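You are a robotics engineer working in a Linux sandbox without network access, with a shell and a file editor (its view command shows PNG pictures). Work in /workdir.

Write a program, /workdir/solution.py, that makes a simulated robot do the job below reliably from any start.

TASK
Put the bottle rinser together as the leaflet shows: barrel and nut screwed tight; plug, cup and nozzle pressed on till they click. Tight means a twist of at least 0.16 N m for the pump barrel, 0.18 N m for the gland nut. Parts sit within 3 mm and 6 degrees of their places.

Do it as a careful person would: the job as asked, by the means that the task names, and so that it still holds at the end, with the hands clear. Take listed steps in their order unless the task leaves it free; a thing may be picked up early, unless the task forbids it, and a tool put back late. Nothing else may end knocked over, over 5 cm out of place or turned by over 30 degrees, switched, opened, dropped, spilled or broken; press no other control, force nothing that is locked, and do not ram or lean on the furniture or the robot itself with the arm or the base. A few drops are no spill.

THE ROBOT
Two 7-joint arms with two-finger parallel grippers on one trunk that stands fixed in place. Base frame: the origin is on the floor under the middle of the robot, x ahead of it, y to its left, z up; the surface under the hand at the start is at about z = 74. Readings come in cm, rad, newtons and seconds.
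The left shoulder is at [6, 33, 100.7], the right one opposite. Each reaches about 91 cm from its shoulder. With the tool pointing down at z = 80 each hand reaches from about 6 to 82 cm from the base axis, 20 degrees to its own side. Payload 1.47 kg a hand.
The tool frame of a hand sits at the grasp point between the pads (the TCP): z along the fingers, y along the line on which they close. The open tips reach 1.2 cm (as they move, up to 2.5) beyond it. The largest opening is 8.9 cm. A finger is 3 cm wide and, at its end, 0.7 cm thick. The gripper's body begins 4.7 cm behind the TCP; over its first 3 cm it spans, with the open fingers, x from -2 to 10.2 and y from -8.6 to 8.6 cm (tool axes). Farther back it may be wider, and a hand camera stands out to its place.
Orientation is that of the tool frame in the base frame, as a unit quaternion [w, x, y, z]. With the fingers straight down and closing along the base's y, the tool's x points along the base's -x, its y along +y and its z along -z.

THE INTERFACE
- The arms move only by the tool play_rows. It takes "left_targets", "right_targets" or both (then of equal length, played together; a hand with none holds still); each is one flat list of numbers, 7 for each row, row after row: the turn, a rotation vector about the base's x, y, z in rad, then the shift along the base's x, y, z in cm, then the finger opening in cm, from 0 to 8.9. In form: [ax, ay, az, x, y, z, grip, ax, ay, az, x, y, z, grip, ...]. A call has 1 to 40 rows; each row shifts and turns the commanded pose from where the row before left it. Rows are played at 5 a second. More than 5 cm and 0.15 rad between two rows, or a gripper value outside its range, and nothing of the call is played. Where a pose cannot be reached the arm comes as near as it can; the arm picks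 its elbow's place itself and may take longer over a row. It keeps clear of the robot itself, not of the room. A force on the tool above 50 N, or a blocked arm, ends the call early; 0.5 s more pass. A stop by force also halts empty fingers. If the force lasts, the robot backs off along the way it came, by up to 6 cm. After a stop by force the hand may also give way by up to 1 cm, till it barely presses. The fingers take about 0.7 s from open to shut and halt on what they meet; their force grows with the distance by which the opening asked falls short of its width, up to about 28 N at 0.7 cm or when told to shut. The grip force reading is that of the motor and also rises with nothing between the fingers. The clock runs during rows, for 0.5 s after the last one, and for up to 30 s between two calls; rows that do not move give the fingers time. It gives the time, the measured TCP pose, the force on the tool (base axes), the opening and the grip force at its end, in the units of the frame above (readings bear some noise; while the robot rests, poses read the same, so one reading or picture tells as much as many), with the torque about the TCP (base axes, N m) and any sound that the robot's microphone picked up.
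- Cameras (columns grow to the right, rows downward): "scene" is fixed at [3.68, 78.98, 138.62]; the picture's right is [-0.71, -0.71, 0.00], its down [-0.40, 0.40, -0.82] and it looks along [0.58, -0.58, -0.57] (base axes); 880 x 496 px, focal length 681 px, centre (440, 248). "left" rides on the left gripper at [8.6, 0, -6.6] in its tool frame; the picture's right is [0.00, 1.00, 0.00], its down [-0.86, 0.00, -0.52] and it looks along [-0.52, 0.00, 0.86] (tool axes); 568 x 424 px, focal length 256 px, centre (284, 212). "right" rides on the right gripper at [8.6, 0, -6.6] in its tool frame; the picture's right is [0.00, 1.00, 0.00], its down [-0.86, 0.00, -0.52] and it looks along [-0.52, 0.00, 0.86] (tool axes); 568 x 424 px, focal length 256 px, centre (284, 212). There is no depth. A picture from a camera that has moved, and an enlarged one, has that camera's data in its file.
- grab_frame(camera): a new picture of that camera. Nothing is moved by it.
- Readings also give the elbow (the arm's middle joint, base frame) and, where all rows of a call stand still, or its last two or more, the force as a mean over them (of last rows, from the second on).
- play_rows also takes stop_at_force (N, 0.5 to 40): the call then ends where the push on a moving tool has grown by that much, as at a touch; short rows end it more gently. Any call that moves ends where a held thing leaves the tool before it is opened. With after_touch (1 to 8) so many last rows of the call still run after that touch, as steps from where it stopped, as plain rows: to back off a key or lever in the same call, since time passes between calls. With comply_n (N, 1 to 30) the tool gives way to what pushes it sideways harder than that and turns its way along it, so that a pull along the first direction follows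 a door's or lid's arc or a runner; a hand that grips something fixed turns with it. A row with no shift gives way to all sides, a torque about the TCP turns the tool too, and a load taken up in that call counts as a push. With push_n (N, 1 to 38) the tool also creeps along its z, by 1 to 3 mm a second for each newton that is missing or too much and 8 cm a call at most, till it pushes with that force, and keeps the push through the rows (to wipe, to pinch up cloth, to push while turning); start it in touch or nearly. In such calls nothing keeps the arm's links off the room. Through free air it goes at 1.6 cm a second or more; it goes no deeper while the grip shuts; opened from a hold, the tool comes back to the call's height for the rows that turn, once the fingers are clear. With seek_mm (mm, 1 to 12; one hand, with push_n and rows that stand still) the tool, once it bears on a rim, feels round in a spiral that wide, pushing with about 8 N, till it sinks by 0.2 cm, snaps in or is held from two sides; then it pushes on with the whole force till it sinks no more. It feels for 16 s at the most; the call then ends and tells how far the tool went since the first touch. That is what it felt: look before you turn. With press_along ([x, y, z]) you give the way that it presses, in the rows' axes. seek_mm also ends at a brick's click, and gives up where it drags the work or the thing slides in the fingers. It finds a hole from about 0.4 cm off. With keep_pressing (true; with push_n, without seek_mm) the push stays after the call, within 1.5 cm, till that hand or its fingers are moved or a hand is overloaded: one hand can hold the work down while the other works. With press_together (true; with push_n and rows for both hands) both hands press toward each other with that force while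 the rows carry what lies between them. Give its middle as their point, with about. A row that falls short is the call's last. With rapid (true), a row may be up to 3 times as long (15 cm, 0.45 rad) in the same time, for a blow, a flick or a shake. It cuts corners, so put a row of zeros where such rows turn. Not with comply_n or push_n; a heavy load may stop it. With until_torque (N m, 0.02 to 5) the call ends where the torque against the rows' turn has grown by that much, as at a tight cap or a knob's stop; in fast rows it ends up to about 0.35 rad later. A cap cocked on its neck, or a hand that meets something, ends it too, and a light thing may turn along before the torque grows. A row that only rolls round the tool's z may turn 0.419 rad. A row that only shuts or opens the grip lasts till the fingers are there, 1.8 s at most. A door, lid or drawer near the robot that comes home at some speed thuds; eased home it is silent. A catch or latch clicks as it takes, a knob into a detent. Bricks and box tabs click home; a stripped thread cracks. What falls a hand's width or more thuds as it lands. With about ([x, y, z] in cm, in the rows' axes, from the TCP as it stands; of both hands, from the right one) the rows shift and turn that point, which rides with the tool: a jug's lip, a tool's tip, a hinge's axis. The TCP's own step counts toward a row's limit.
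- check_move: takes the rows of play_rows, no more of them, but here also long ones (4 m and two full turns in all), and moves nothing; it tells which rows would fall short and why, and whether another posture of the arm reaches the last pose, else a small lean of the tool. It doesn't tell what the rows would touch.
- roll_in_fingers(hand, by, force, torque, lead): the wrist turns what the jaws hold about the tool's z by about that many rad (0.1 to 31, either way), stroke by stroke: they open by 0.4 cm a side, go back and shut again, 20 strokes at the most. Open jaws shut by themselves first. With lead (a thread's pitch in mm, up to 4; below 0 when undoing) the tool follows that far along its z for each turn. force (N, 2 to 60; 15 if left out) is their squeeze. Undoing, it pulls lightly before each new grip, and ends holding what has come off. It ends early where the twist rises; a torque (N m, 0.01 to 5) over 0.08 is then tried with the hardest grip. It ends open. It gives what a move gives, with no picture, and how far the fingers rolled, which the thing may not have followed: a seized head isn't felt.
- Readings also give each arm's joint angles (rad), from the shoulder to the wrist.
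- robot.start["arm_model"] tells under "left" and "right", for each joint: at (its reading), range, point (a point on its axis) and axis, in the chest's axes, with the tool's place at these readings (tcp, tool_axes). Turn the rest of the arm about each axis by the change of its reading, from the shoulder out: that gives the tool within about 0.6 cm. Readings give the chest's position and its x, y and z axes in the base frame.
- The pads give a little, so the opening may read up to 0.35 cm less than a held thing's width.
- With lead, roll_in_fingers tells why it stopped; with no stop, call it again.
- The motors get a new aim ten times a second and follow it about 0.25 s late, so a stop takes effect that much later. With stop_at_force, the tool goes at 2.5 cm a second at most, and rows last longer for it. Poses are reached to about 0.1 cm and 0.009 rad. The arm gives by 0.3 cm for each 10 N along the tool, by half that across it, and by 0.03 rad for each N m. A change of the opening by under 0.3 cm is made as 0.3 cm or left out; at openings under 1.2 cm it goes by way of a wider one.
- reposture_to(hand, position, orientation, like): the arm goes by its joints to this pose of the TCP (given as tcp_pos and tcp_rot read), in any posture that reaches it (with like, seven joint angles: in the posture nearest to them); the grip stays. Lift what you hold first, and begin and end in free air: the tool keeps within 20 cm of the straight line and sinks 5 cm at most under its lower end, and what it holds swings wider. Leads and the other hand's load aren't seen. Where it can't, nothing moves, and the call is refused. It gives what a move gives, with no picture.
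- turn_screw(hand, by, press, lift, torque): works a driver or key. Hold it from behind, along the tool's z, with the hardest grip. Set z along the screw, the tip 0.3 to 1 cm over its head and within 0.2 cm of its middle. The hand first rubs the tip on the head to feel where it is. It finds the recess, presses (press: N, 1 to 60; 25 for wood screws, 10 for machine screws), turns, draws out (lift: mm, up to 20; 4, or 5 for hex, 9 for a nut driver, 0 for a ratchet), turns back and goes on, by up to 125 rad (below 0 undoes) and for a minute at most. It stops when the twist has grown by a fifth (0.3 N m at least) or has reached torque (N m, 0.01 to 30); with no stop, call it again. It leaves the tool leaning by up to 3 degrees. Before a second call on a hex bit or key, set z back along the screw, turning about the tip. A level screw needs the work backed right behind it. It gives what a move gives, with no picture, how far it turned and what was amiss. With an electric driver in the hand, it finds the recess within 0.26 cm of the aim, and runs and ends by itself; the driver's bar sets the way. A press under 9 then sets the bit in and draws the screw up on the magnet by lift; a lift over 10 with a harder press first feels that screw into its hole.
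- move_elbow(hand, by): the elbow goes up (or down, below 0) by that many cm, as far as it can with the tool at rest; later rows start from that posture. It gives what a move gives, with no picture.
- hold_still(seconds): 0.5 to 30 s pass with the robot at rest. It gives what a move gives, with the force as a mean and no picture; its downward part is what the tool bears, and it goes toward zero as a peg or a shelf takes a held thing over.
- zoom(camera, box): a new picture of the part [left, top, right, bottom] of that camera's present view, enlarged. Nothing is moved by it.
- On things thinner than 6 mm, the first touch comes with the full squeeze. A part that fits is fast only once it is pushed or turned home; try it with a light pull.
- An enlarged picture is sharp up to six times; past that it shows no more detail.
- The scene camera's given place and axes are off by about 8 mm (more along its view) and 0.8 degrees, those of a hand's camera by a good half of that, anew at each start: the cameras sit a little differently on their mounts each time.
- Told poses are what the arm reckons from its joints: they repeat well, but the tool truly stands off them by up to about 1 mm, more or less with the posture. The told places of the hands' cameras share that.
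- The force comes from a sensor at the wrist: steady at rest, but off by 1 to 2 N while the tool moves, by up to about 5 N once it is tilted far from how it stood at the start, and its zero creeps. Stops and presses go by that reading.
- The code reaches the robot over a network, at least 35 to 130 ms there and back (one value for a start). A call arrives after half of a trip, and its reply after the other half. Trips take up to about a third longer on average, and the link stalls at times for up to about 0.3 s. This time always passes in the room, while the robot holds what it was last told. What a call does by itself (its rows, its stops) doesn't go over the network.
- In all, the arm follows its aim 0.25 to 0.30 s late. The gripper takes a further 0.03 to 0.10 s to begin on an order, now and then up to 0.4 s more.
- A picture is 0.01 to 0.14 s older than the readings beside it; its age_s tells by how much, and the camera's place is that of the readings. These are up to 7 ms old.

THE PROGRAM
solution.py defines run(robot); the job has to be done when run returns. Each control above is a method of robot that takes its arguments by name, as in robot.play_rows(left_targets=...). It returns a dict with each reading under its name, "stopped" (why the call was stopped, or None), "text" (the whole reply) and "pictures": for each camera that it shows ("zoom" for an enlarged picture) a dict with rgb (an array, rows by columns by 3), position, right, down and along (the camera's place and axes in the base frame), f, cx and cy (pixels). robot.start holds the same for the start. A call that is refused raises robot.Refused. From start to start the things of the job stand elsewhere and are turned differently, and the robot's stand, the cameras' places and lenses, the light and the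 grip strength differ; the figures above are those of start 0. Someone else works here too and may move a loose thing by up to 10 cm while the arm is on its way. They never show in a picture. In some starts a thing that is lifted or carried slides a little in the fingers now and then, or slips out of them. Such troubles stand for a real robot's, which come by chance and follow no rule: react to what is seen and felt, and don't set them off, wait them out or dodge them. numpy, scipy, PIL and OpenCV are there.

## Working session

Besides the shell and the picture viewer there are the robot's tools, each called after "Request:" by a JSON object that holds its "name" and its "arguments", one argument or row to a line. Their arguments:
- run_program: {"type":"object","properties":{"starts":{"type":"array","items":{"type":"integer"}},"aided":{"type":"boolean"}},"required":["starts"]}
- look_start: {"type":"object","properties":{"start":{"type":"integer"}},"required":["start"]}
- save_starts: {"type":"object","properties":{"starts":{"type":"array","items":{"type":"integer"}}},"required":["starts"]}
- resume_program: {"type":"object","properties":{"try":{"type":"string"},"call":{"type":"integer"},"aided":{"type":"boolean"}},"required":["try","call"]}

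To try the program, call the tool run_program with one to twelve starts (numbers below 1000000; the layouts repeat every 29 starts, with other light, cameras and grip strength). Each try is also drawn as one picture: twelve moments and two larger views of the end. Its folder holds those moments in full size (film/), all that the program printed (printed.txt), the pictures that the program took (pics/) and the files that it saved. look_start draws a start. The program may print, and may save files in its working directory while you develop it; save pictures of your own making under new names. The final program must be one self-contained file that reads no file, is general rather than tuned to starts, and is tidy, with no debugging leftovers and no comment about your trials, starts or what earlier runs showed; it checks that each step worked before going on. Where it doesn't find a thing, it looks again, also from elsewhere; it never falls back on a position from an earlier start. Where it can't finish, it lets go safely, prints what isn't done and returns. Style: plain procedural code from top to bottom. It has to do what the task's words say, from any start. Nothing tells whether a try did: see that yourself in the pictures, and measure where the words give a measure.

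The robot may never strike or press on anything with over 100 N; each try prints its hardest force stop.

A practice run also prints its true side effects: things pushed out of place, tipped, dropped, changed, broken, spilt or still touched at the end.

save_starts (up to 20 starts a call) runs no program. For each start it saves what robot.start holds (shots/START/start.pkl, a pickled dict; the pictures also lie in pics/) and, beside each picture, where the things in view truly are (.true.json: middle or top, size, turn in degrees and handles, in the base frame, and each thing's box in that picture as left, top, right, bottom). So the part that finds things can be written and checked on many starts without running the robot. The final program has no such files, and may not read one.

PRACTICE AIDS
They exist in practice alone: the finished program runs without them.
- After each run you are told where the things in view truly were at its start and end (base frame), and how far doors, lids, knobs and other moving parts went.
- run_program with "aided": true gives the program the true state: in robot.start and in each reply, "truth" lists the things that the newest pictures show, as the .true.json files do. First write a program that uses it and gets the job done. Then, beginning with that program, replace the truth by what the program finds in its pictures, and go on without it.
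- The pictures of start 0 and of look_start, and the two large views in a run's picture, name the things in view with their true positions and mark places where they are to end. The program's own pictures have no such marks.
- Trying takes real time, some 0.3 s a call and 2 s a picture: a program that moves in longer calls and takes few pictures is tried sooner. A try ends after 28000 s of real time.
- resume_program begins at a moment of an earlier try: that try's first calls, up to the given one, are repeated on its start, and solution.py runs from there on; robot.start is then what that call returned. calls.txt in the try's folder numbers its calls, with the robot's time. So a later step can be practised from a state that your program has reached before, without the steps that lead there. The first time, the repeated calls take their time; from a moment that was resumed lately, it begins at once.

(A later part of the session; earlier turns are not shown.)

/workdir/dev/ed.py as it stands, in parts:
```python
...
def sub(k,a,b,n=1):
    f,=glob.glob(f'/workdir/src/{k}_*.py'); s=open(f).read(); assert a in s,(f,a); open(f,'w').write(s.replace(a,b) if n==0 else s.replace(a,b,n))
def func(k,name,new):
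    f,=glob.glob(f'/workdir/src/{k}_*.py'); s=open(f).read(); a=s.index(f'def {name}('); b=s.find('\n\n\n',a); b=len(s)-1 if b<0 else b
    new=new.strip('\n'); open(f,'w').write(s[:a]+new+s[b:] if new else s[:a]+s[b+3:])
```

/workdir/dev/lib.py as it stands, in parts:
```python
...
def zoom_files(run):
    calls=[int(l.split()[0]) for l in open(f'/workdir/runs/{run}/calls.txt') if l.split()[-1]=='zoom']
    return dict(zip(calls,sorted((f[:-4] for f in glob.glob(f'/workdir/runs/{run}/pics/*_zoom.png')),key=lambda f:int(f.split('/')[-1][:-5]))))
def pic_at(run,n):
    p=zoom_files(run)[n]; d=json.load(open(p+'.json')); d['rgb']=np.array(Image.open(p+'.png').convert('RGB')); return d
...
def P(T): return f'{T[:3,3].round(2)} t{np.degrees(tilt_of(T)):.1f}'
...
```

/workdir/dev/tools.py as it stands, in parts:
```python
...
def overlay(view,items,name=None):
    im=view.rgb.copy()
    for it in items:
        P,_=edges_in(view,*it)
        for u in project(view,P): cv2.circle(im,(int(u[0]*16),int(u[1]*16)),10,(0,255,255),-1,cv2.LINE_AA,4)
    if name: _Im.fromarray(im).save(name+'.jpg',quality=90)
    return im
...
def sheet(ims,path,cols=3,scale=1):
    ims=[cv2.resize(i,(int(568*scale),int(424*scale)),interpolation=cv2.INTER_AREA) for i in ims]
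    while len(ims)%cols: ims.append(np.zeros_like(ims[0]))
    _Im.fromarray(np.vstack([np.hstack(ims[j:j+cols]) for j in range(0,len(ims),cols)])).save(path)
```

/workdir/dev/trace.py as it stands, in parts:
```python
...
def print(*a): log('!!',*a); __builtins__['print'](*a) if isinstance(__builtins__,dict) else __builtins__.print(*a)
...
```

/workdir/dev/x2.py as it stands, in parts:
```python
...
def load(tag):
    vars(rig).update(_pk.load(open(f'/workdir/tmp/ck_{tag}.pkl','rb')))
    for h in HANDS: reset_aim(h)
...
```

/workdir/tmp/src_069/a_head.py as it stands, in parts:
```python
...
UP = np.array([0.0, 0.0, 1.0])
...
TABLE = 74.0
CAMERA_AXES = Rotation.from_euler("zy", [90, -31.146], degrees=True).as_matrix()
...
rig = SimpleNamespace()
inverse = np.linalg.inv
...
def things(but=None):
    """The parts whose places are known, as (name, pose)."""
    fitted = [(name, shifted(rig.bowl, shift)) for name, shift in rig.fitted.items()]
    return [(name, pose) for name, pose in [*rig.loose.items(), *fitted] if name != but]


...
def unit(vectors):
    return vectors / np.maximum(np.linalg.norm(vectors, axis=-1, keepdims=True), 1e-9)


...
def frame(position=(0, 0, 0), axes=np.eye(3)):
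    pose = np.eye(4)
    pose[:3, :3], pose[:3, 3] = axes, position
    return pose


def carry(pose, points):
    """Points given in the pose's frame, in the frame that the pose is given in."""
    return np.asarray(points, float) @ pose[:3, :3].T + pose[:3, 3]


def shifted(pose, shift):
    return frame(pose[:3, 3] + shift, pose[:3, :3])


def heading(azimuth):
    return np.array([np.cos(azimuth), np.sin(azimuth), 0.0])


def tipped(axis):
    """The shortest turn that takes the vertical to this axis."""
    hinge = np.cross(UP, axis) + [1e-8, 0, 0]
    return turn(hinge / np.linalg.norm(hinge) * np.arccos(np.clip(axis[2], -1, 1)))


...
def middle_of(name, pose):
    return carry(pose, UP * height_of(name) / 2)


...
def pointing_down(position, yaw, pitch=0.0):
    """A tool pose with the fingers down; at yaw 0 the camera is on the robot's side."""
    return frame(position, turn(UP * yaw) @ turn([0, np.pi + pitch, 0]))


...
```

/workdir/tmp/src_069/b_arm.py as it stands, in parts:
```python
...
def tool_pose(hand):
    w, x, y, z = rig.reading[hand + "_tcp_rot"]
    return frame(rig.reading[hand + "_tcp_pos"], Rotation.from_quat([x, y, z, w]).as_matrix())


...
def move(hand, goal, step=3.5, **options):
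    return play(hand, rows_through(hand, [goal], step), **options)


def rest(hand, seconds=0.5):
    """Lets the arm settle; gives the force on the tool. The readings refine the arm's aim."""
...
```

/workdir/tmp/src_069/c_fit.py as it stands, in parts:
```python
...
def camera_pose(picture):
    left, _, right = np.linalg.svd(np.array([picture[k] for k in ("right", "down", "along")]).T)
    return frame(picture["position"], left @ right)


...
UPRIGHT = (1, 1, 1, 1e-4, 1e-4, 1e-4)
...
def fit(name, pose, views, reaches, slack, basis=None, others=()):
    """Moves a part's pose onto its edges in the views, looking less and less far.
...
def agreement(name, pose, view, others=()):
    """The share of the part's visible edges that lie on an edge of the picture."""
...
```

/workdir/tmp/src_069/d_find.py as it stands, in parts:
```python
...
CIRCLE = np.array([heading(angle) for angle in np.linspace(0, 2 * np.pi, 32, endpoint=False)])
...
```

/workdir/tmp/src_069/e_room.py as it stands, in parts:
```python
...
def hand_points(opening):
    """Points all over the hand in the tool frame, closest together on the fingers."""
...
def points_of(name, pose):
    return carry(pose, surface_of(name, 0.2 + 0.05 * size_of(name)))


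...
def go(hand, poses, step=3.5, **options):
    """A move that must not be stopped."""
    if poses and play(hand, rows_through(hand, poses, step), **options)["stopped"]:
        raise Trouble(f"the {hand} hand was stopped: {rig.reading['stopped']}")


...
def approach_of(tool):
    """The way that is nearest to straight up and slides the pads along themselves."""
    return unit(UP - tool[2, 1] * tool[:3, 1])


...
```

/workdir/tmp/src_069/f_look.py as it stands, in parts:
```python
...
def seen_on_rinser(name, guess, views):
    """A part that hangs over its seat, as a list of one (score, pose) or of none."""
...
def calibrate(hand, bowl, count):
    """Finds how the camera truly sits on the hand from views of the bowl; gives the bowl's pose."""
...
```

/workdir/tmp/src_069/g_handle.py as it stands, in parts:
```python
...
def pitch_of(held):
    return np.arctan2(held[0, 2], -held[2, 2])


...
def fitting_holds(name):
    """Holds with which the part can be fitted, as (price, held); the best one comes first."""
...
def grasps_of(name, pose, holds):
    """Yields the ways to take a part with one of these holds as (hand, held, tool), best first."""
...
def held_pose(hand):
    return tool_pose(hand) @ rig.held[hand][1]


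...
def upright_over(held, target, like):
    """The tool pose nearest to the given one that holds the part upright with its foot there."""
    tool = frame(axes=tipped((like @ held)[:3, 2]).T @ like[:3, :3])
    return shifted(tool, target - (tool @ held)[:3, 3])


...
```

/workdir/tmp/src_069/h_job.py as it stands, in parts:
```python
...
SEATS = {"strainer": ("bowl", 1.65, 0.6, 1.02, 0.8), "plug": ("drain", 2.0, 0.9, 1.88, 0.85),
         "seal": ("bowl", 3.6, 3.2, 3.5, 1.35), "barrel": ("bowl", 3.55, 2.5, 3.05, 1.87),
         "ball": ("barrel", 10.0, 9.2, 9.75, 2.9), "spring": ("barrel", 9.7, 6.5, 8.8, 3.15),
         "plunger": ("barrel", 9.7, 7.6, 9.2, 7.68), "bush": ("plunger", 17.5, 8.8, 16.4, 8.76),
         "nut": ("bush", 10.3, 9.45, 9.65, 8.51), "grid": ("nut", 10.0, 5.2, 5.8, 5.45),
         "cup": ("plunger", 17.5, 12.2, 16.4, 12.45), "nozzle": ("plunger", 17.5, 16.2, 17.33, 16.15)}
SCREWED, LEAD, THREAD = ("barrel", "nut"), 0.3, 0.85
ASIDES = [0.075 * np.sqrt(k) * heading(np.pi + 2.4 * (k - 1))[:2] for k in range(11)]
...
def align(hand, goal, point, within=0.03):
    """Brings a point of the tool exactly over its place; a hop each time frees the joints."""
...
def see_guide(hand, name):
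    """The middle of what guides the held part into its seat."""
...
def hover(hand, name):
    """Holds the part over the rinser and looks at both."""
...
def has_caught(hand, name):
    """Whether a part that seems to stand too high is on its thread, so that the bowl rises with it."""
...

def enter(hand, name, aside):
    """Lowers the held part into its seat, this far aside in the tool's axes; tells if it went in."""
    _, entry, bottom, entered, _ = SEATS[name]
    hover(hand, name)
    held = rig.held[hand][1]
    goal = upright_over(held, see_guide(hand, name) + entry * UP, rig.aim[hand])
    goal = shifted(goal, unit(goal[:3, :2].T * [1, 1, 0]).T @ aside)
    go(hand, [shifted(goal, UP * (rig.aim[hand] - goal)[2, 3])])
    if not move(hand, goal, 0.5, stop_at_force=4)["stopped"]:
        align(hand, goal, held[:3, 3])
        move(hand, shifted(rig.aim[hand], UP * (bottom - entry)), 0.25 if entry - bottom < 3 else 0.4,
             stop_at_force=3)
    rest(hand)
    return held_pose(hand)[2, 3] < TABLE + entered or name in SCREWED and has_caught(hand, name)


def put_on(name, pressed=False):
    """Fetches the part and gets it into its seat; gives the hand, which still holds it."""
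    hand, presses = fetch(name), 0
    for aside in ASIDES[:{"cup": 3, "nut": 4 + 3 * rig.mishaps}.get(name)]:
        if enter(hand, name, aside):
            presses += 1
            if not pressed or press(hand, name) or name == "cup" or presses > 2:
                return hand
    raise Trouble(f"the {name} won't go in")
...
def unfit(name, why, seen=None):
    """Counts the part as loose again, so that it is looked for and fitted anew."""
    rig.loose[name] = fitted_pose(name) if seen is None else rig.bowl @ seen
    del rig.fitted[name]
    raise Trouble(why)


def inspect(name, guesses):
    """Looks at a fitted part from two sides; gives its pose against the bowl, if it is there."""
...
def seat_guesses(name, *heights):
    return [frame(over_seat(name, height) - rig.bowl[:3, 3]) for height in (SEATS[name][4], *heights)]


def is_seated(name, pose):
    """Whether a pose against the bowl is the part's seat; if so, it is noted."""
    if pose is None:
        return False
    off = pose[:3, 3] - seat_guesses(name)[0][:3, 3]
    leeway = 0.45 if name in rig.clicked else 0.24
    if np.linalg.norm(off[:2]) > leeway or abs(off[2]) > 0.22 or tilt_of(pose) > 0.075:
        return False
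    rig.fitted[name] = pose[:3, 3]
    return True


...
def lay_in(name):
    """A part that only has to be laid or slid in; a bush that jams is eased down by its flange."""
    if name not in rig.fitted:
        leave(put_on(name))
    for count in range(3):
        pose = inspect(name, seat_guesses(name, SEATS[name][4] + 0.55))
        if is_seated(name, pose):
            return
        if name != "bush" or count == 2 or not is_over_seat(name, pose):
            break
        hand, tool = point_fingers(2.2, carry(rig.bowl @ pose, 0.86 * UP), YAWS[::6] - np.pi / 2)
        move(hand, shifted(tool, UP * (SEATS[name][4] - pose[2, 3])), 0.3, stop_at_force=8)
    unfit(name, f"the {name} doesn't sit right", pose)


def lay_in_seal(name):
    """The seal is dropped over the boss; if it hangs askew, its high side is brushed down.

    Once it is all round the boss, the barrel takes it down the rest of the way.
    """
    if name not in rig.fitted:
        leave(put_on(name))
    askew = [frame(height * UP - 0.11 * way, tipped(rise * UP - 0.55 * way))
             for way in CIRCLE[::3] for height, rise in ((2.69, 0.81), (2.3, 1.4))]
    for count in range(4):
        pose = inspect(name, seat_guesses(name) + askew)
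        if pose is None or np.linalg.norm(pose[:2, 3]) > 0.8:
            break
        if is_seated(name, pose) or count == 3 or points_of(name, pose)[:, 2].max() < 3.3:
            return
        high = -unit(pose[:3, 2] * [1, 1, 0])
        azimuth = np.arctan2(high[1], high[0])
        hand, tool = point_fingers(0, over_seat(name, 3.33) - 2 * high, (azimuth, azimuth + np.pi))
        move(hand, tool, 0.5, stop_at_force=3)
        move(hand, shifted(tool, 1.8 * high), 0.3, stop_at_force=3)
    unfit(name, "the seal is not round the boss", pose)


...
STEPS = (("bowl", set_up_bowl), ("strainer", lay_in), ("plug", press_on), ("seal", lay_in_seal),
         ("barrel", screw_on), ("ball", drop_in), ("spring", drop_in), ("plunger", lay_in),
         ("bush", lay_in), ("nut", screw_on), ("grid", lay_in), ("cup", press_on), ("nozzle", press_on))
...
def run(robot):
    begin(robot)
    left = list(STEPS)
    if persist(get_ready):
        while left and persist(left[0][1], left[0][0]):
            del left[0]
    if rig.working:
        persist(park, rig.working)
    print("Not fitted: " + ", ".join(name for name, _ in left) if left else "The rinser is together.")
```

```bash
cd /workdir && cat dev/ed.py; sed -n 1,30p src/e_room*; grep -n "def view_of" -A22 src/*.py | cut -d- -f3- | head -60; python3 - <<'E'
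exec(open('/workdir/dev/lib.py').read())
for run in ('069_start157','069_start138'):
    Z=zoom_files(run); print(run,[(n,round(json.load(open(f+'.json'))['f']),) for n,f in Z.items() if 60<n<150])
    print(json.load(open(Z[sorted(Z)[30]]+'.json')))
    print(json.load(open(f'/workdir/runs/{run}/pics/000_right.json')), json.load(open(f'/workdir/runs/{run}/pics/000_left.json')))
E
```

```text
import glob
def sub(k,a,b,n=1):
    f,=glob.glob(f'/workdir/src/{k}_*.py'); s=open(f).read(); assert a in s,(f,a); open(f,'w').write(s.replace(a,b) if n==0 else s.replace(a,b,n))
def func(k,name,new):
    f,=glob.glob(f'/workdir/src/{k}_*.py'); s=open(f).read(); a=s.index(f'def {name}('); b=s.find('\n\n\n',a); b=len(s)-1 if b<0 else b
    new=new.strip('\n'); open(f,'w').write(s[:a]+new+s[b:] if new else s[:a]+s[b+3:])


# ---------------------------------------------------------------- keeping clear of things

BODY_BOXES = np.array([[(-2.6, -5, -8), (2.8, 5, -4.7)], [(-3.6, -5, -13), (3.6, 5, -8)],
                       [(-5.9, -1.9, -12.1), (-3, 1.9, -7.7)], [(6.5, -2.2, -10), (11, 2.2, -5.4)],
                       [(2, -1.5, -14), (9, 1.5, -8)], [(-4.8, -4.8, -32), (4.8, 4.8, -13)]])
YAWS = np.arange(24) * np.pi / 12
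NEAREST = 21


def hand_boxes(opening):
    return np.concatenate([finger_boxes(opening), BODY_BOXES])


@cache
def hand_points(opening):
    """Points all over the hand in the tool frame, closest together on the fingers."""
    clouds = []
    for low, high in hand_boxes(opening):
        spacing = np.clip(-0.2 * high[2], 0.35, 1.6)
        steps = [np.linspace(a, b, int((b - a) / spacing) + 2) for a, b in zip(low, high)]
        points = np.stack(np.meshgrid(*steps), axis=-1).reshape(-1, 3)
        clouds.append(points[((points == low) | (points == high)).any(axis=1)])
    return np.concatenate(clouds)


def points_of(name, pose):
    return carry(pose, surface_of(name, 0.2 + 0.05 * size_of(name)))

src/c_fit.py:9:def view_of(hand, picture):
    """A hand camera's picture with its calibrated camera and the tool's pose."""
    tool = frame(rig.reading[hand + "_tcp_pos"], camera_pose(picture)[:3, :3] @ CAMERA_AXES.T)
    return SimpleNamespace(hand=hand, rgb=picture["rgb"], f=picture["f"], blurred={}, tool=tool,
                           centre=np.array([picture["cx"], picture["cy"]]) - 0.5,
                           camera=tool @ rig.mount[hand], opening=opening_of(hand))


def project(view, points):
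    local = carry(inverse(view.camera), points)
    return view.centre + view.f * local[..., :2] / np.maximum(local[..., 2:], 0.1)


def zoom_on(hand, middle, radius):
    """An enlarged picture that shows a ball of this radius round the middle."""
    size, f = rig.picture_size[hand], rig.focal[hand]
    local = carry(inverse(tool_pose(hand) @ rig.mount[hand]), middle)
    depth = max(local[2], 1.0)
    half = size * np.clip(f * radius * np.linalg.norm(local) / depth ** 2 / size[1], 1 / 12, 0.5)
    centre = np.clip(size / 2 + f * local[:2] / depth, half, size - half)
    box = np.clip(np.r_[centre - half, centre + half], 0, np.r_[size, size])
    return view_of(hand, call("zoom", camera=hand, box=box.tolist())["pictures"]["zoom"])

069_start157 [(61, 421), (64, 420), (67, 318), (87, 426), (90, 425), (93, 550), (96, 426), (99, 552), (102, 427), (106, 550), (109, 428), (112, 428), (115, 427), (118, 553), (121, 442), (127, 489), (130, 490), (134, 973), (137, 974), (140, 836), (147, 588)]
{'position': [64.88, 15.47, 91.34], 'right': [-0.2741, -0.9617, -0.0032], 'down': [-0.8256, 0.2336, 0.5136], 'along': [-0.4932, 0.1434, -0.858], 'f': 317.5, 'cx': 281.5, 'cy': 208.1, 'age_s': 0.024}
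{'position': [34.04, -17.86, 113.51], 'right': [-0.0017, 1.0, -0.0001], 'down': [0.8543, 0.0015, 0.5197], 'along': [0.5197, 0.0008, -0.8543], 'f': 256.2, 'cx': 284.0, 'cy': 212.0, 'age_s': 0.028} {'position': [39.74, 22.76, 107.26], 'right': [-0.0083, 1.0, -0.0035], 'down': [0.8551, 0.0088, 0.5184], 'along': [0.5185, 0.0014, -0.8551], 'f': 256.2, 'cx': 284.0, 'cy': 212.0, 'age_s': 0.028}
069_start138 [(61, 420), (64, 421), (67, 292), (87, 429), (90, 428), (93, 552), (96, 428), (99, 551), (102, 552), (106, 425), (109, 426), (112, 550), (115, 426), (118, 548), (121, 426), (124, 485), (127, 486), (131, 972), (134, 972), (137, 716), (144, 528), (149, 529)]
{'position': [66.8, -1.07, 91.27], 'right': [-0.517, -0.8559, 0.0047], 'down': [-0.7313, 0.4446, 0.5173], 'along': [-0.4449, 0.264, -0.8558], 'f': 292.0, 'cx': 286.1, 'cy': 216.1, 'age_s': 0.016}
{'position': [31.98, -34.8, 116.79], 'right': [0.0024, 1.0, -0.001], 'down': [0.8564, -0.0015, 0.5164], 'along': [0.5164, -0.002, -0.8563], 'f': 256.2, 'cx': 284.0, 'cy': 212.0, 'age_s': 0.045} {'position': [37.16, 7.24, 108.47], 'right': [-0.0, 1.0, 0.0005], 'down': [0.8568, -0.0003, 0.5157], 'along': [0.5157, 0.0005, -0.8568], 'f': 256.2, 'cx': 284.0, 'cy': 212.0, 'age_s': 0.028}
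```

```bash
cd /workdir && cat > tmp/m2.py <<'E'
exec(open('/workdir/dev/lib.py').read())
M0=frame([8.6,0,-6.6],CAMERA_AXES)
def raw(run,n,hand,opening=8.9):
    p=pic_at(run,n); tool=camera_pose(p)@inverse(M0)
    return SimpleNamespace(hand=hand,rgb=p['rgb'],f=p['f'],blurred={},tool=tool,centre=np.array([p['cx'],p['cy']])-0.5,camera=tool@rig.mount[hand],opening=opening)
def recal(run,bowl):
    global calibration_views
    rig.mount={'a':M0,'b':M0}; rig.loose={}; rig.fitted={}; rig.bowl=frame([*bowl,TABLE]); rig.clicked=set()
    for h,ns in (('a',range(87,103,3)),('b',range(106,122,3))):
        calibration_views=lambda *a:[raw(run,n,h) for n in ns]
        rig.bowl=frame([*calibrate(h,rig.bowl,6)[:2,3],TABLE])
    rig.fitted={'bowl':np.zeros(3)}
def which(run,n):
    best=[]
    for h in 'ab':
        v=raw(run,n,h); b=fit('bowl',rig.bowl,[v],(0.4,0.2,0.1,0.05),UPRIGHT); best.append((agreement('bowl',b,v),h,b))
    print(n,[(round(s,2),h,P(b)) for s,h,b in best]); return max(best,key=lambda x:x[0])
def fake_inspect(run,name,guesses,bowls,closes,h):
    global two_looks,look_from,see_bowl,close_up
    B=iter(bowls); C=iter(closes); V=[]
    two_looks=lambda *a:(h,(0,1)); look_from=lambda *a:None
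    def sb(hand):
        v=raw(run,next(B),h); rig.bowl=frame([*fit('bowl',rig.bowl,[v],(0.4,0.2,0.1,0.05),UPRIGHT,others=things('bowl'))[:2,3],TABLE]); return v
    def cu(*a): V.append(raw(run,next(C),h)); return V[-1]
    see_bowl=sb; close_up=cu
    t=_tm.process_time(); p=inspect(name,guesses)
    print(name,'None' if p is None else (P(p),[round(agreement(name,rig.bowl@p,v,things(name)),2) for v in V]),f'{_tm.process_time()-t:.1f}s'); return p,V
def askew(*ways,step=3): return [frame(h*UP+a*w,tipped(np.cos(t)*UP+w)) for w in CIRCLE[::step] for a,h,t in ways]
if __name__=='__main__':
    print(len(CIRCLE))
    run='069_start138'; recal(run,[36.5,0.1]); _,h,b=which(run,264); rig.fitted.update(strainer=0.8*UP,seal=1.35*UP)
    p,V=fake_inspect(run,'strainer',seat_guesses('strainer',1.35),(264,268),(265,269),h)
    p,V=fake_inspect(run,'strainer',seat_guesses('strainer',1.35)+askew((0.32,1.1,0.11)),(264,268),(265,269),h)
    ims=[overlay(v,[('strainer',rig.bowl@p)]) for v in V]
    _,h,b=which(run,163); del rig.fitted['seal']
    p,V=fake_inspect(run,'strainer',seat_guesses('strainer',1.35)+askew((0.32,1.1,0.11)),(163,167),(164,168),h)
    run='069_start157'; recal(run,[35.7,8.3]); _,h,b=which(run,558); rig.fitted.update(strainer=0.8*UP,seal=1.35*UP,barrel=1.87*UP,ball=2.9*UP,spring=3.15*UP)
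    p,V=fake_inspect(run,'plunger',seat_guesses('plunger',8.23),(558,562),(559,563),h)
    for step in (3,2,1):
        p,V=fake_inspect(run,'plunger',seat_guesses('plunger',8.23)+askew((-0.2,8.0,0.41),step=step),(558,562),(559,563),h)
    ims+=[overlay(v,[('plunger',rig.bowl@p)]) for v in V]
    print(middle_of('plunger',rig.bowl@p))
    sheet(ims,'/workdir/tmp/b.png',2)
E
python3 tmp/m2.py
```

```text
32
Traceback (most recent call last):
  File "/workdir/tmp/m2.py", line 31, in <module>
    run='069_start138'; recal(run,[36.5,0.1]); _,h,b=which(run,264); rig.fitted.update(strainer=0.8*UP,seal=1.35*UP)
                        ~~~~~^^^^^^^^^^^^^^^^
  File "/workdir/tmp/m2.py", line 11, in recal
    rig.bowl=frame([*calibrate(h,rig.bowl,6)[:2,3],TABLE])
                     ~~~~~~~~~^^^^^^^^^^^^^^
  File "src/f_look.py", line 252, in calibrate
    for _, middle, _, _ in sightings_of("bowl", [view])[:1]:
                           ~~~~~~~~~~~~^^^^^^^^^^^^^^^^
  File "src/d_find.py", line 254, in sightings_of
    found = [s for s in found if s[0] > 0.25 and on_table(s[1])]
                                                 ~~~~~~~~^^^^^^
  File "src/d_find.py", line 242, in on_table
    ahead, aside, _ = carry(inverse(rig.leaflet), point)
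                                    ^^^^^^^^^^^
AttributeError: 'types.SimpleNamespace' object has no attribute 'leaflet'
```

View /workdir/tmp/b.png

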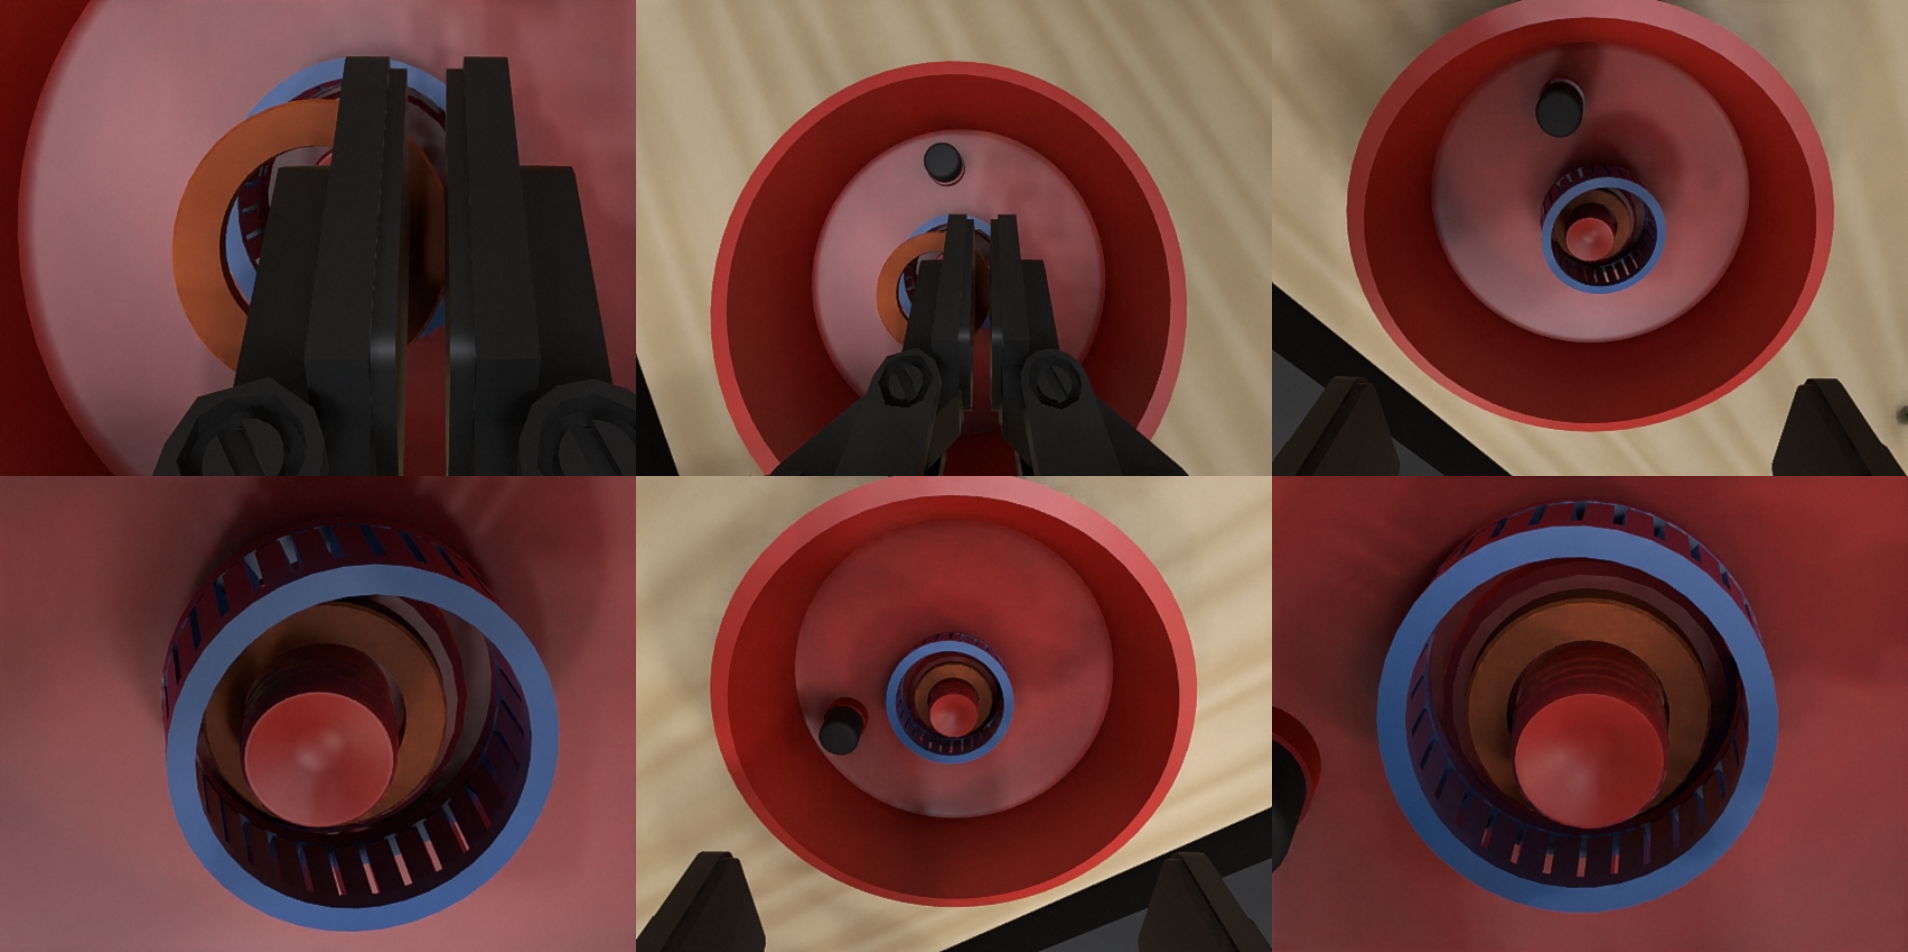

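```bash
cd /workdir && ls runs/068_start117 | head -30; sed -i "s|^M0=.*|restore('068_start117','plunger'); on_table=lambda p:True\nM0=frame([8.6,0,-6.6],CAMERA_AXES)|" tmp/m2.py && python3 tmp/m2.py
```

```text
bore_ball_476.pkl
bore_spring_603.pkl
calls.txt
ck_ball.pkl
ck_barrel.pkl
ck_bowl.pkl
ck_bush.pkl
ck_nut.pkl
ck_plug.pkl
ck_plunger.pkl
ck_seal.pkl
ck_spring.pkl
ck_strainer.pkl
dbg
film
film.png
log.txt
pics
printed.txt
solution.py
32
264 [(0.62, 'a', '[36.95  0.66 74.01] t0.0'), (0.26, 'b', '[37.21  0.76 74.14] t0.0')]
strainer None 0.4s
strainer ('[ 0.33 -0.11  1.2 ] t7.5', [0.59, 0.66]) 0.9s
163 [(0.59, 'a', '[37.2   0.91 74.03] t0.0'), (0.35, 'b', '[37.27  0.2  74.5 ] t0.0')]
strainer ('[ 0.02 -0.01  0.84] t0.1', [0.74, 0.62]) 0.8s
558 [(0.32, 'a', '[34.91  9.06 74.3 ] t0.0'), (0.28, 'b', '[34.95  8.94 74.37] t0.0')]
plunger None 0.4s
plunger ('[ 0.06 -0.08  8.1 ] t22.6', [0.39, 0.19]) 0.9s
plunger ('[ 0.15 -0.1   8.01] t23.5', [0.47, 0.15]) 1.2s
plunger ('[-0.11  0.21  7.86] t22.6', [0.66, 0.14]) 2.0s
[35.206  7.092 86.237]
```

View /workdir/tmp/b.png

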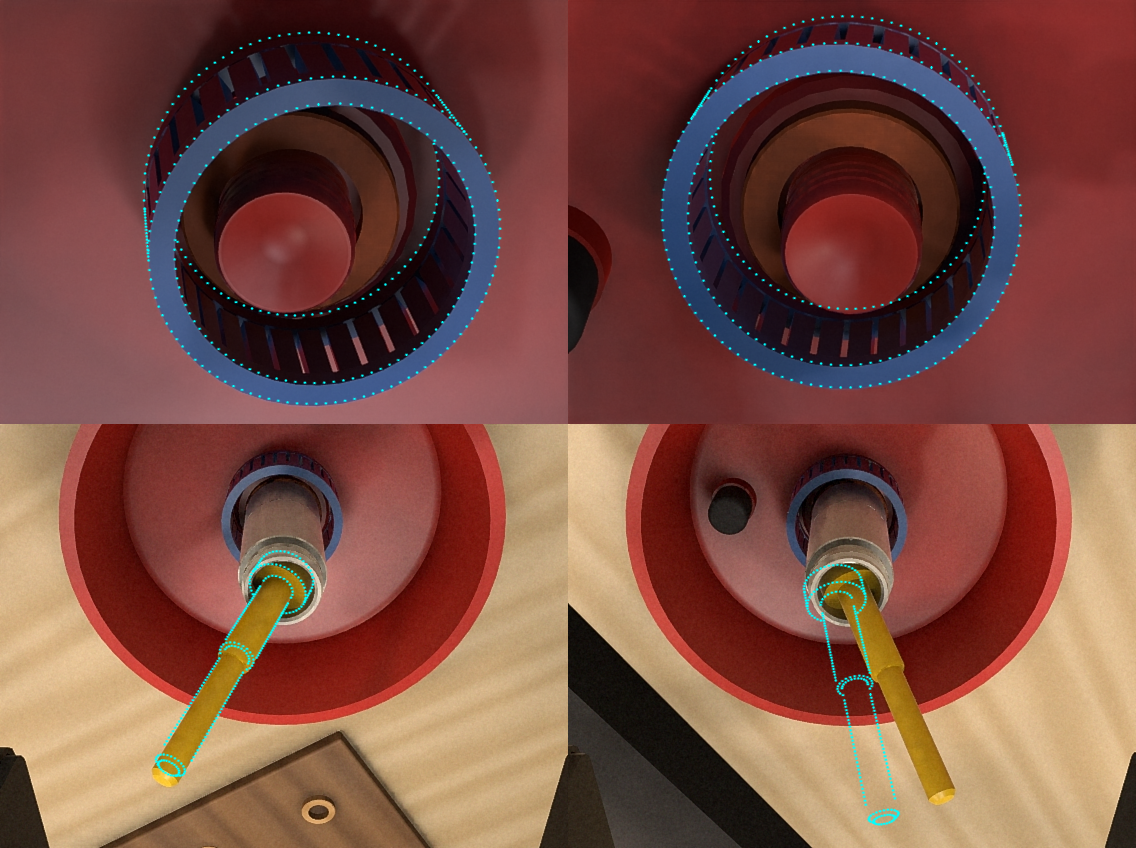

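```bash
cd /workdir && sed -i "s|recal(run,\[35.7,8.3\]); |recal(run,[35.7,8.3]); rig.bowl=frame([35.7,8.3,TABLE]); |" tmp/m2.py && python3 tmp/m2.py
```

```text
32
264 [(0.62, 'a', '[36.95  0.66 74.01] t0.0'), (0.26, 'b', '[37.21  0.76 74.14] t0.0')]
strainer None 0.4s
strainer ('[ 0.33 -0.11  1.2 ] t7.5', [0.59, 0.66]) 0.9s
163 [(0.59, 'a', '[37.2   0.91 74.03] t0.0'), (0.35, 'b', '[37.27  0.2  74.5 ] t0.0')]
strainer ('[ 0.02 -0.01  0.84] t0.1', [0.74, 0.62]) 0.8s
558 [(0.33, 'a', '[35.71  8.3  73.72] t0.0'), (0.57, 'b', '[35.74  8.45 74.03] t0.0')]
plunger None 0.4s
plunger ('[0.1  0.09 8.02] t23.8', [0.69, 0.26]) 0.9s
plunger ('[0.1  0.09 8.02] t23.8', [0.69, 0.26]) 1.2s
plunger ('[-0.08  0.06  8.03] t22.8', [0.29, 0.66]) 2.0s
[36.122  6.729 86.401]
```

View /workdir/tmp/b.png

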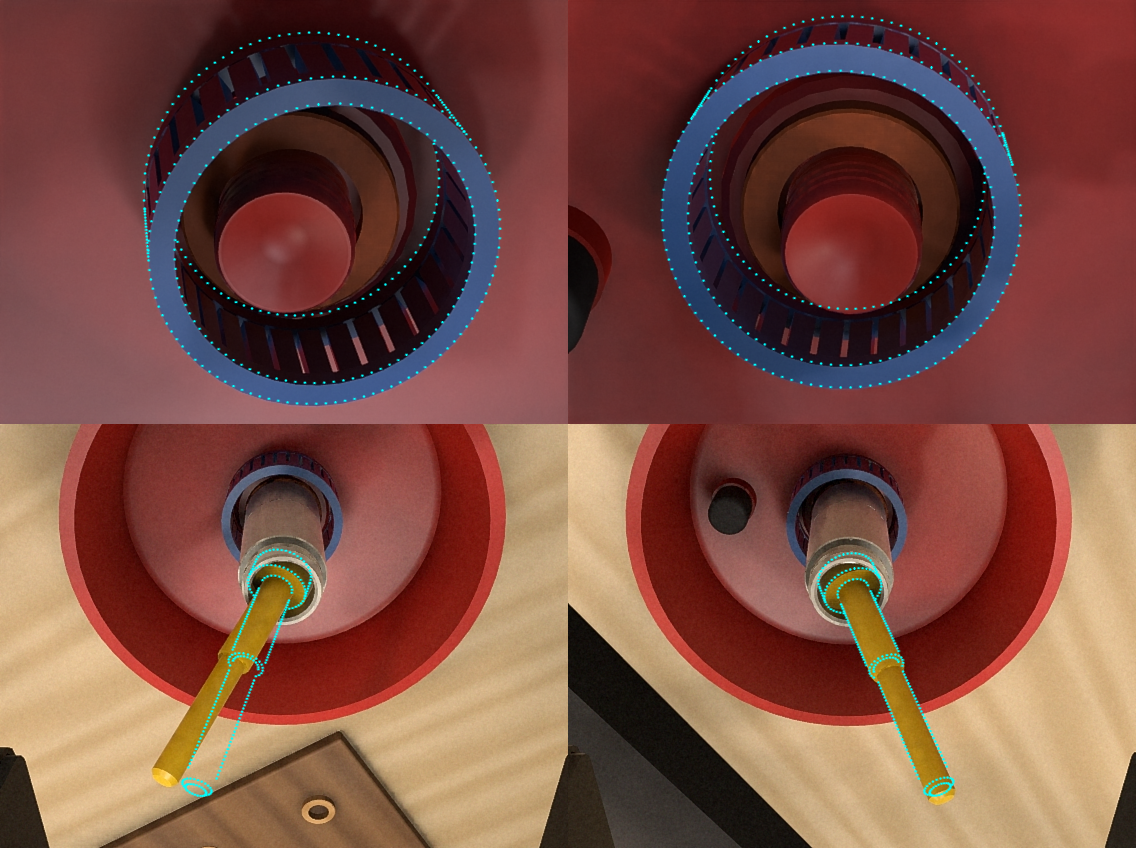

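```bash
cd /workdir && grep -n "^def fit" -A32 src/c_fit.py; grep -n "^FREE\|^SETTLED\|^UPRIGHT\|^SLIDING\|^CIRCLE" src/*.py; cat > tmp/m3.py <<'E'
__name__='x'; exec(open('/workdir/tmp/m2.py').read())
run='069_start157'; recal(run,[35.7,8.3]); rig.bowl=frame([35.7,8.3,TABLE]); h='b'; rig.fitted.update(strainer=0.8*UP,seal=1.35*UP,barrel=1.87*UP,ball=2.9*UP,spring=3.15*UP)
for ways in ([(-0.2,7.9,0.5)],[(-0.2,7.9,0.46)],[(0,7.9,0.46)],[(-0.2,7.9,0.54)]):
  for step in (4,2,1):
    print(ways,step,end=' '); p,V=fake_inspect(run,'plunger',seat_guesses('plunger',8.23)+askew(*ways,step=step),(558,562),(559,563),h)
p,V=fake_inspect(run,'plunger',seat_guesses('plunger',8.23)+askew((-0.2,7.9,0.5),step=1),(558,562),(559,563),h)
print(middle_of('plunger',rig.bowl@p),P(rig.bowl))
sheet([overlay(v,[('plunger',rig.bowl@p,things('plunger'))]) for v in V],'/workdir/tmp/b.png',2)
E
python3 tmp/m3.py
```

```text
210:def fit(name, pose, views, reaches, slack, basis=None, others=()):
211-    """Moves a part's pose onto its edges in the views, looking less and less far.
212-
213-    The slack says how freely it shifts along and turns about the axes of the basis.
214-    """
215-    if basis is None:
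216-        basis = frame(middle_of(name, pose) if name in SECTIONS else pose[:3, 3])
217-    start, total = pose, np.zeros(6)
218-    for reach in np.repeat(reaches, 2):
219-        slopes, misses, strengths = [], [], []
220-        for view in views:
221-            points, directions = edges_in(view, name, pose, others)
222-            ways, miss, strength = match_edges(view, points, directions, reach)
223-            slopes.append(motion_slopes(points, ways, basis @ frame(total[:3])))
224-            misses.append(miss)
225-            strengths.append(strength)
226-        total += robust_step(np.concatenate(slopes), np.concatenate(misses),
227-                             np.concatenate(strengths), reach, np.array(slack, float), total)
228-        pose = basis @ nudge(total) @ inverse(basis) @ start
229-    return pose
230-
231-
232-def agreement(name, pose, view, others=()):
233-    """The share of the part's visible edges that lie on an edge of the picture."""
234-    points, directions = edges_in(view, name, pose, others)
235-    if len(points) < 20:
236-        return 0.0
237-    tolerance = max(0.03, 1.2 * np.linalg.norm(pose[:3, 3] - view.camera[:3, 3]) / view.f)
238-    _, misses, strengths = match_edges(view, points, directions, 1.5 * tolerance)
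239-    return float(np.mean(strengths * np.exp(-0.5 * (misses / tolerance) ** 2)))
240-
src/c_fit.py:52:SETTLED = (0.5, 0.5, 0.002, 0.001, 0.001, 0.2)
src/c_fit.py:53:UPRIGHT = (1, 1, 1, 1e-4, 1e-4, 1e-4)
src/c_fit.py:54:SLIDING = (1e-4, 1e-4, 0.3, 1e-4, 1e-4, 1e-4)
src/c_fit.py:55:FREE = (0.5, 0.5, 0.5, 0.2, 0.2, 0.2)
src/d_find.py:86:CIRCLE = np.array([heading(angle) for angle in np.linspace(0, 2 * np.pi, 32, endpoint=False)])
[(-0.2, 7.9, 0.5)] 4 plunger ('[0.03 0.19 8.04] t28.6', [0.83, 0.43]) 0.8s
[(-0.2, 7.9, 0.5)] 2 plunger ('[0.03 0.19 8.04] t28.6', [0.83, 0.43]) 1.2s
[(-0.2, 7.9, 0.5)] 1 plunger ('[-0.05  0.18  8.01] t29.2', [0.5, 0.81]) 2.0s
[(-0.2, 7.9, 0.46)] 4 plunger ('[0.06 0.14 8.07] t26.2', [0.74, 0.34]) 0.8s
[(-0.2, 7.9, 0.46)] 2 plunger ('[0.07 0.14 8.07] t26.2', [0.74, 0.34]) 1.3s
[(-0.2, 7.9, 0.46)] 1 plunger ('[-0.09  0.09  7.92] t26.4', [0.35, 0.76]) 2.0s
[(0, 7.9, 0.46)] 4 plunger ('[0.03 0.19 8.05] t28.5', [0.83, 0.42]) 0.8s
[(0, 7.9, 0.46)] 2 plunger ('[0.03 0.19 8.05] t28.5', [0.83, 0.42]) 1.2s
[(0, 7.9, 0.46)] 1 plunger ('[-0.05  0.16  7.99] t28.6', [0.46, 0.81]) 1.9s
[(-0.2, 7.9, 0.54)] 4 plunger ('[-0.02  0.26  8.1 ] t31.3', [0.74, 0.76]) 0.8s
[(-0.2, 7.9, 0.54)] 2 plunger ('[-0.03  0.26  8.1 ] t31.3', [0.74, 0.75]) 1.2s
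[(-0.2, 7.9, 0.54)] 1 plunger ('[-0.03  0.26  8.11] t31.3', [0.74, 0.76]) 2.0s
plunger ('[-0.05  0.18  8.  ] t29.2', [0.51, 0.81]) 2.0s
[35.993  6.33  86.14 ] [35.74  8.44 74.  ] t0.0
```

View /workdir/tmp/b.png

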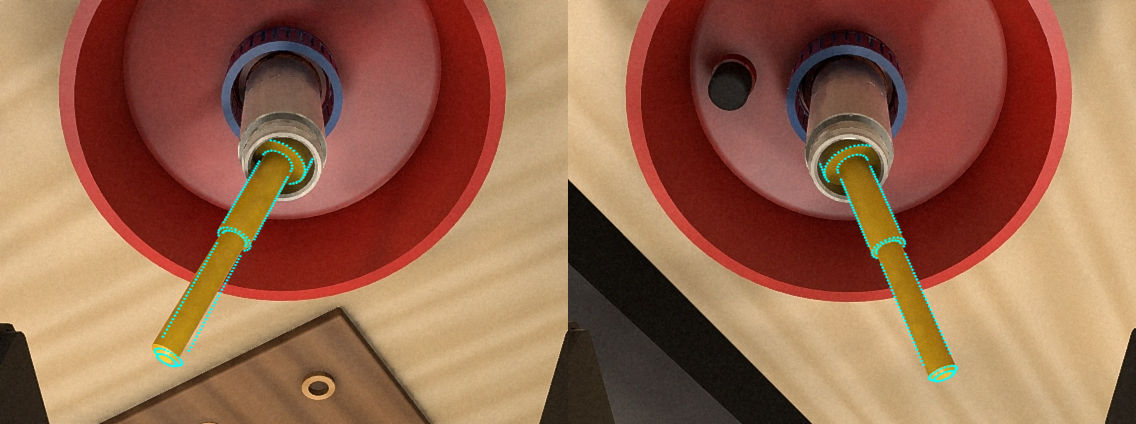

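```bash
cd /workdir && python3 - <<'E'
exec(open('dev/ed.py').read())
sub('h','''"seal": ("bowl", 3.6, 3.2, 3.5, 1.35), "barrel"''','''"seal": ("bowl", 3.9, 3.2, 3.8, 1.35), "barrel"''')
sub('h','''"plunger": ("barrel", 9.7, 7.6, 9.2, 7.68)''','''"plunger": ("barrel", 9.7, 7.6, 8.3, 7.68)''')
sub('h','''SCREWED, LEAD, THREAD''','''# How a part may hang askew in its seat: its foot's shift toward the low side, its height, its tilt.
ASKEW = {"strainer": [(0.33, 1.15, 0.12)], "seal": [(0.11, 2.69, 0.63), (0.11, 2.3, 0)],
         "plunger": [(-0.25, 8.1, 0.55), (-0.05, 7.8, 0.14)]}
SCREWED, LEAD, THREAD''')
func('h','enter','''
def enter(hand, name, aside):
    """Lowers the held part into its seat, this far aside in the tool's axes; tells if it went in.

    With the seal, the fingers have to stay above the strainer's rim. The plunger may rub in the
    barrel's mouth, and then gets a second push.
    """
    _, entry, bottom, entered, _ = SEATS[name]
    hover(hand, name)
    held = rig.held[hand][1]
    goal = upright_over(held, see_guide(hand, name) + entry * UP, rig.aim[hand])
    goal = shifted(goal, unit(goal[:3, :2].T * [1, 1, 0]).T @ aside)
    if name == "seal":
        bottom = max(bottom, entry + TABLE + 3.35 - carry(goal, hand_points(0.7))[:, 2].min())
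    go(hand, [shifted(goal, UP * (rig.aim[hand] - goal)[2, 3])])
    if not move(hand, goal, 0.5, stop_at_force=4)["stopped"]:
        align(hand, goal, held[:3, 3])
        down = shifted(rig.aim[hand], UP * (bottom - entry))
        move(hand, down, 0.25 if entry - bottom < 3 else 0.4, stop_at_force=3)
        if name == "plunger" and (tool_pose(hand) - down)[2, 3] > 0.5:
            move(hand, down, 0.25, stop_at_force=4)
    rest(hand)
    return held_pose(hand)[2, 3] < TABLE + entered or name in SCREWED and has_caught(hand, name)
''')
sub('h','''def is_seated(name, pose):''','''def askew_guesses(name):
    return [frame(height * UP + shift * way, tipped(np.cos(tilt) * UP + way))
            for way in CIRCLE[::1 if name == "plunger" else 3] for shift, height, tilt in ASKEW.get(name, ())]


def is_seated(name, pose):''')
sub('h','''        pose = inspect(name, seat_guesses(name, SEATS[name][4] + 0.55))
''','''        pose = inspect(name, seat_guesses(name, SEATS[name][4] + 0.55) + askew_guesses(name))
''')
sub('h','''    askew = [frame(height * UP - 0.11 * way, tipped(rise * UP - 0.55 * way))
             for way in CIRCLE[::3] for height, rise in ((2.69, 0.81), (2.3, 1.4))]
''','')
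sub('h','seat_guesses(name) + askew)','seat_guesses(name) + askew_guesses(name))')
sub('h','''points_of(name, pose)[:, 2].max() < 3.3:
            return
''','''points_of(name, pose)[:, 2].max() < 3.3:
            return lay_in("strainer")
''')
sub('h','''    Once it is all round the boss, the barrel takes it down the rest of the way.
''','''    Once it is all round the boss, the barrel takes it down the rest of the way. The fingers
    work close to the strainer here, so that is checked once more.
''')
sub('h','''    print("Not fitted: " + ", ".join(name for name, _ in left) if left else "The rinser is together.")''',
'''    undone = [name for name, step in STEPS if (name, step) in left or name not in rig.fitted]
    print("Not fitted: " + ", ".join(undone) if undone else "The rinser is together.")''')
E
cat > tmp/m4.py <<'E'
__name__='x'; exec(open('/workdir/tmp/m2.py').read())
import copy
for h0 in fitting_holds('seal'):
    held=h0[1]; goal=upright_over(held,np.array([36,0,TABLE+3.9]),pointing_down((0,0,0),0,pitch_of(held)))
    print('seal bottom',3.9+TABLE+3.35-carry(goal,hand_points(0.7))[:,2].min())
def plan(name,p,V):
    try: unfit(name,'x',p)
    except Trouble: pass
    f=seen_on_rinser(name,rig.loose[name],V); print('on rinser',[(round(s,2),P(q)) for s,q in f])
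    rig.loose[name]=f[0][1]; t=_tm.process_time()
    for hand,held,tool in islice(grasps_of(name,rig.loose[name],fitting_holds(name)),3):
        print('  grasp',hand,f'pitch {pitch_of(held):.2f}',P(tool),'roll',round(tool[2,1],2),approach_of(tool).round(2),f'{_tm.process_time()-t:.1f}s')
run='069_start138'; recal(run,[36.5,0.1]); _,h,b=which(run,264); rig.fitted.update(strainer=0.8*UP,seal=1.35*UP,plug=5.39*heading(1)+0.85*UP)
p,V=fake_inspect(run,'seal',seat_guesses('seal')+askew_guesses('seal'),(264,268),(265,269),h)
p,V=fake_inspect(run,'strainer',seat_guesses('strainer',1.35)+askew_guesses('strainer'),(264,268),(265,269),h); print(is_seated('strainer',p)); plan('strainer',p,V)
p,V=fake_inspect(run,'seal',seat_guesses('seal')+askew_guesses('seal'),(264,268),(265,269),h)
run='069_start157'; recal(run,[35.7,8.3]); rig.bowl=frame([35.7,8.3,TABLE]); h='b'; rig.fitted.update(strainer=0.8*UP,seal=1.35*UP,barrel=1.87*UP,ball=2.9*UP,spring=3.15*UP,plunger=7.68*UP)
p,V=fake_inspect(run,'plunger',seat_guesses('plunger',8.23)+askew_guesses('plunger'),(558,562),(559,563),h); print(is_seated('plunger',p))
V=[raw(run,n,h) for n in (570,573)]; print([round(agreement('plunger',rig.bowl@p,v,things('plunger')),2) for v in V]); plan('plunger',p,V)
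E
python3 tmp/m4.py
```

```text
seal bottom 3.251689503787574
seal bottom 3.2516894602761823
seal bottom 3.251497770999336
seal bottom 3.251497770999336
264 [(0.62, 'a', '[36.95  0.66 74.01] t0.0'), (0.26, 'b', '[37.21  0.76 74.14] t0.0')]
seal ('[ 0.09 -0.02  1.47] t0.2', [0.48, 0.67]) 1.1s
strainer ('[ 0.33 -0.11  1.2 ] t7.5', [0.59, 0.66]) 0.8s
False
on rinser [(np.float64(0.72), '[37.31  0.6  75.25] t7.5')]
  grasp right pitch -0.00 [37.67  0.45 78.22] t172.5 roll -0.13 [ 0.12 -0.05  0.99] 0.0s
  grasp right pitch -0.00 [37.67  0.45 78.22] t172.5 roll -0.11 [0.11 0.02 0.99] 0.0s
  grasp right pitch -0.00 [37.67  0.45 78.22] t172.5 roll -0.09 [ 0.04 -0.09  1.  ] 0.1s
seal ('[ 0.09 -0.01  1.49] t0.9', [0.64, 0.67]) 1.0s
plunger ('[-0.03  0.26  8.11] t31.4', [0.75, 0.76]) 3.3s
False
[0.17, 0.16]
on rinser []
Traceback (most recent call last):
  File "/workdir/tmp/m4.py", line 19, in <module>
    V=[raw(run,n,h) for n in (570,573)]; print([round(agreement('plunger',rig.bowl@p,v,things('plunger')),2) for v in V]); plan('plunger',p,V)
                                                                                                                           ~~~~^^^^^^^^^^^^^^^
  File "/workdir/tmp/m4.py", line 10, in plan
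    rig.loose[name]=f[0][1]; t=_tm.process_time()
                    ~^^^
IndexError: list index out of range
```

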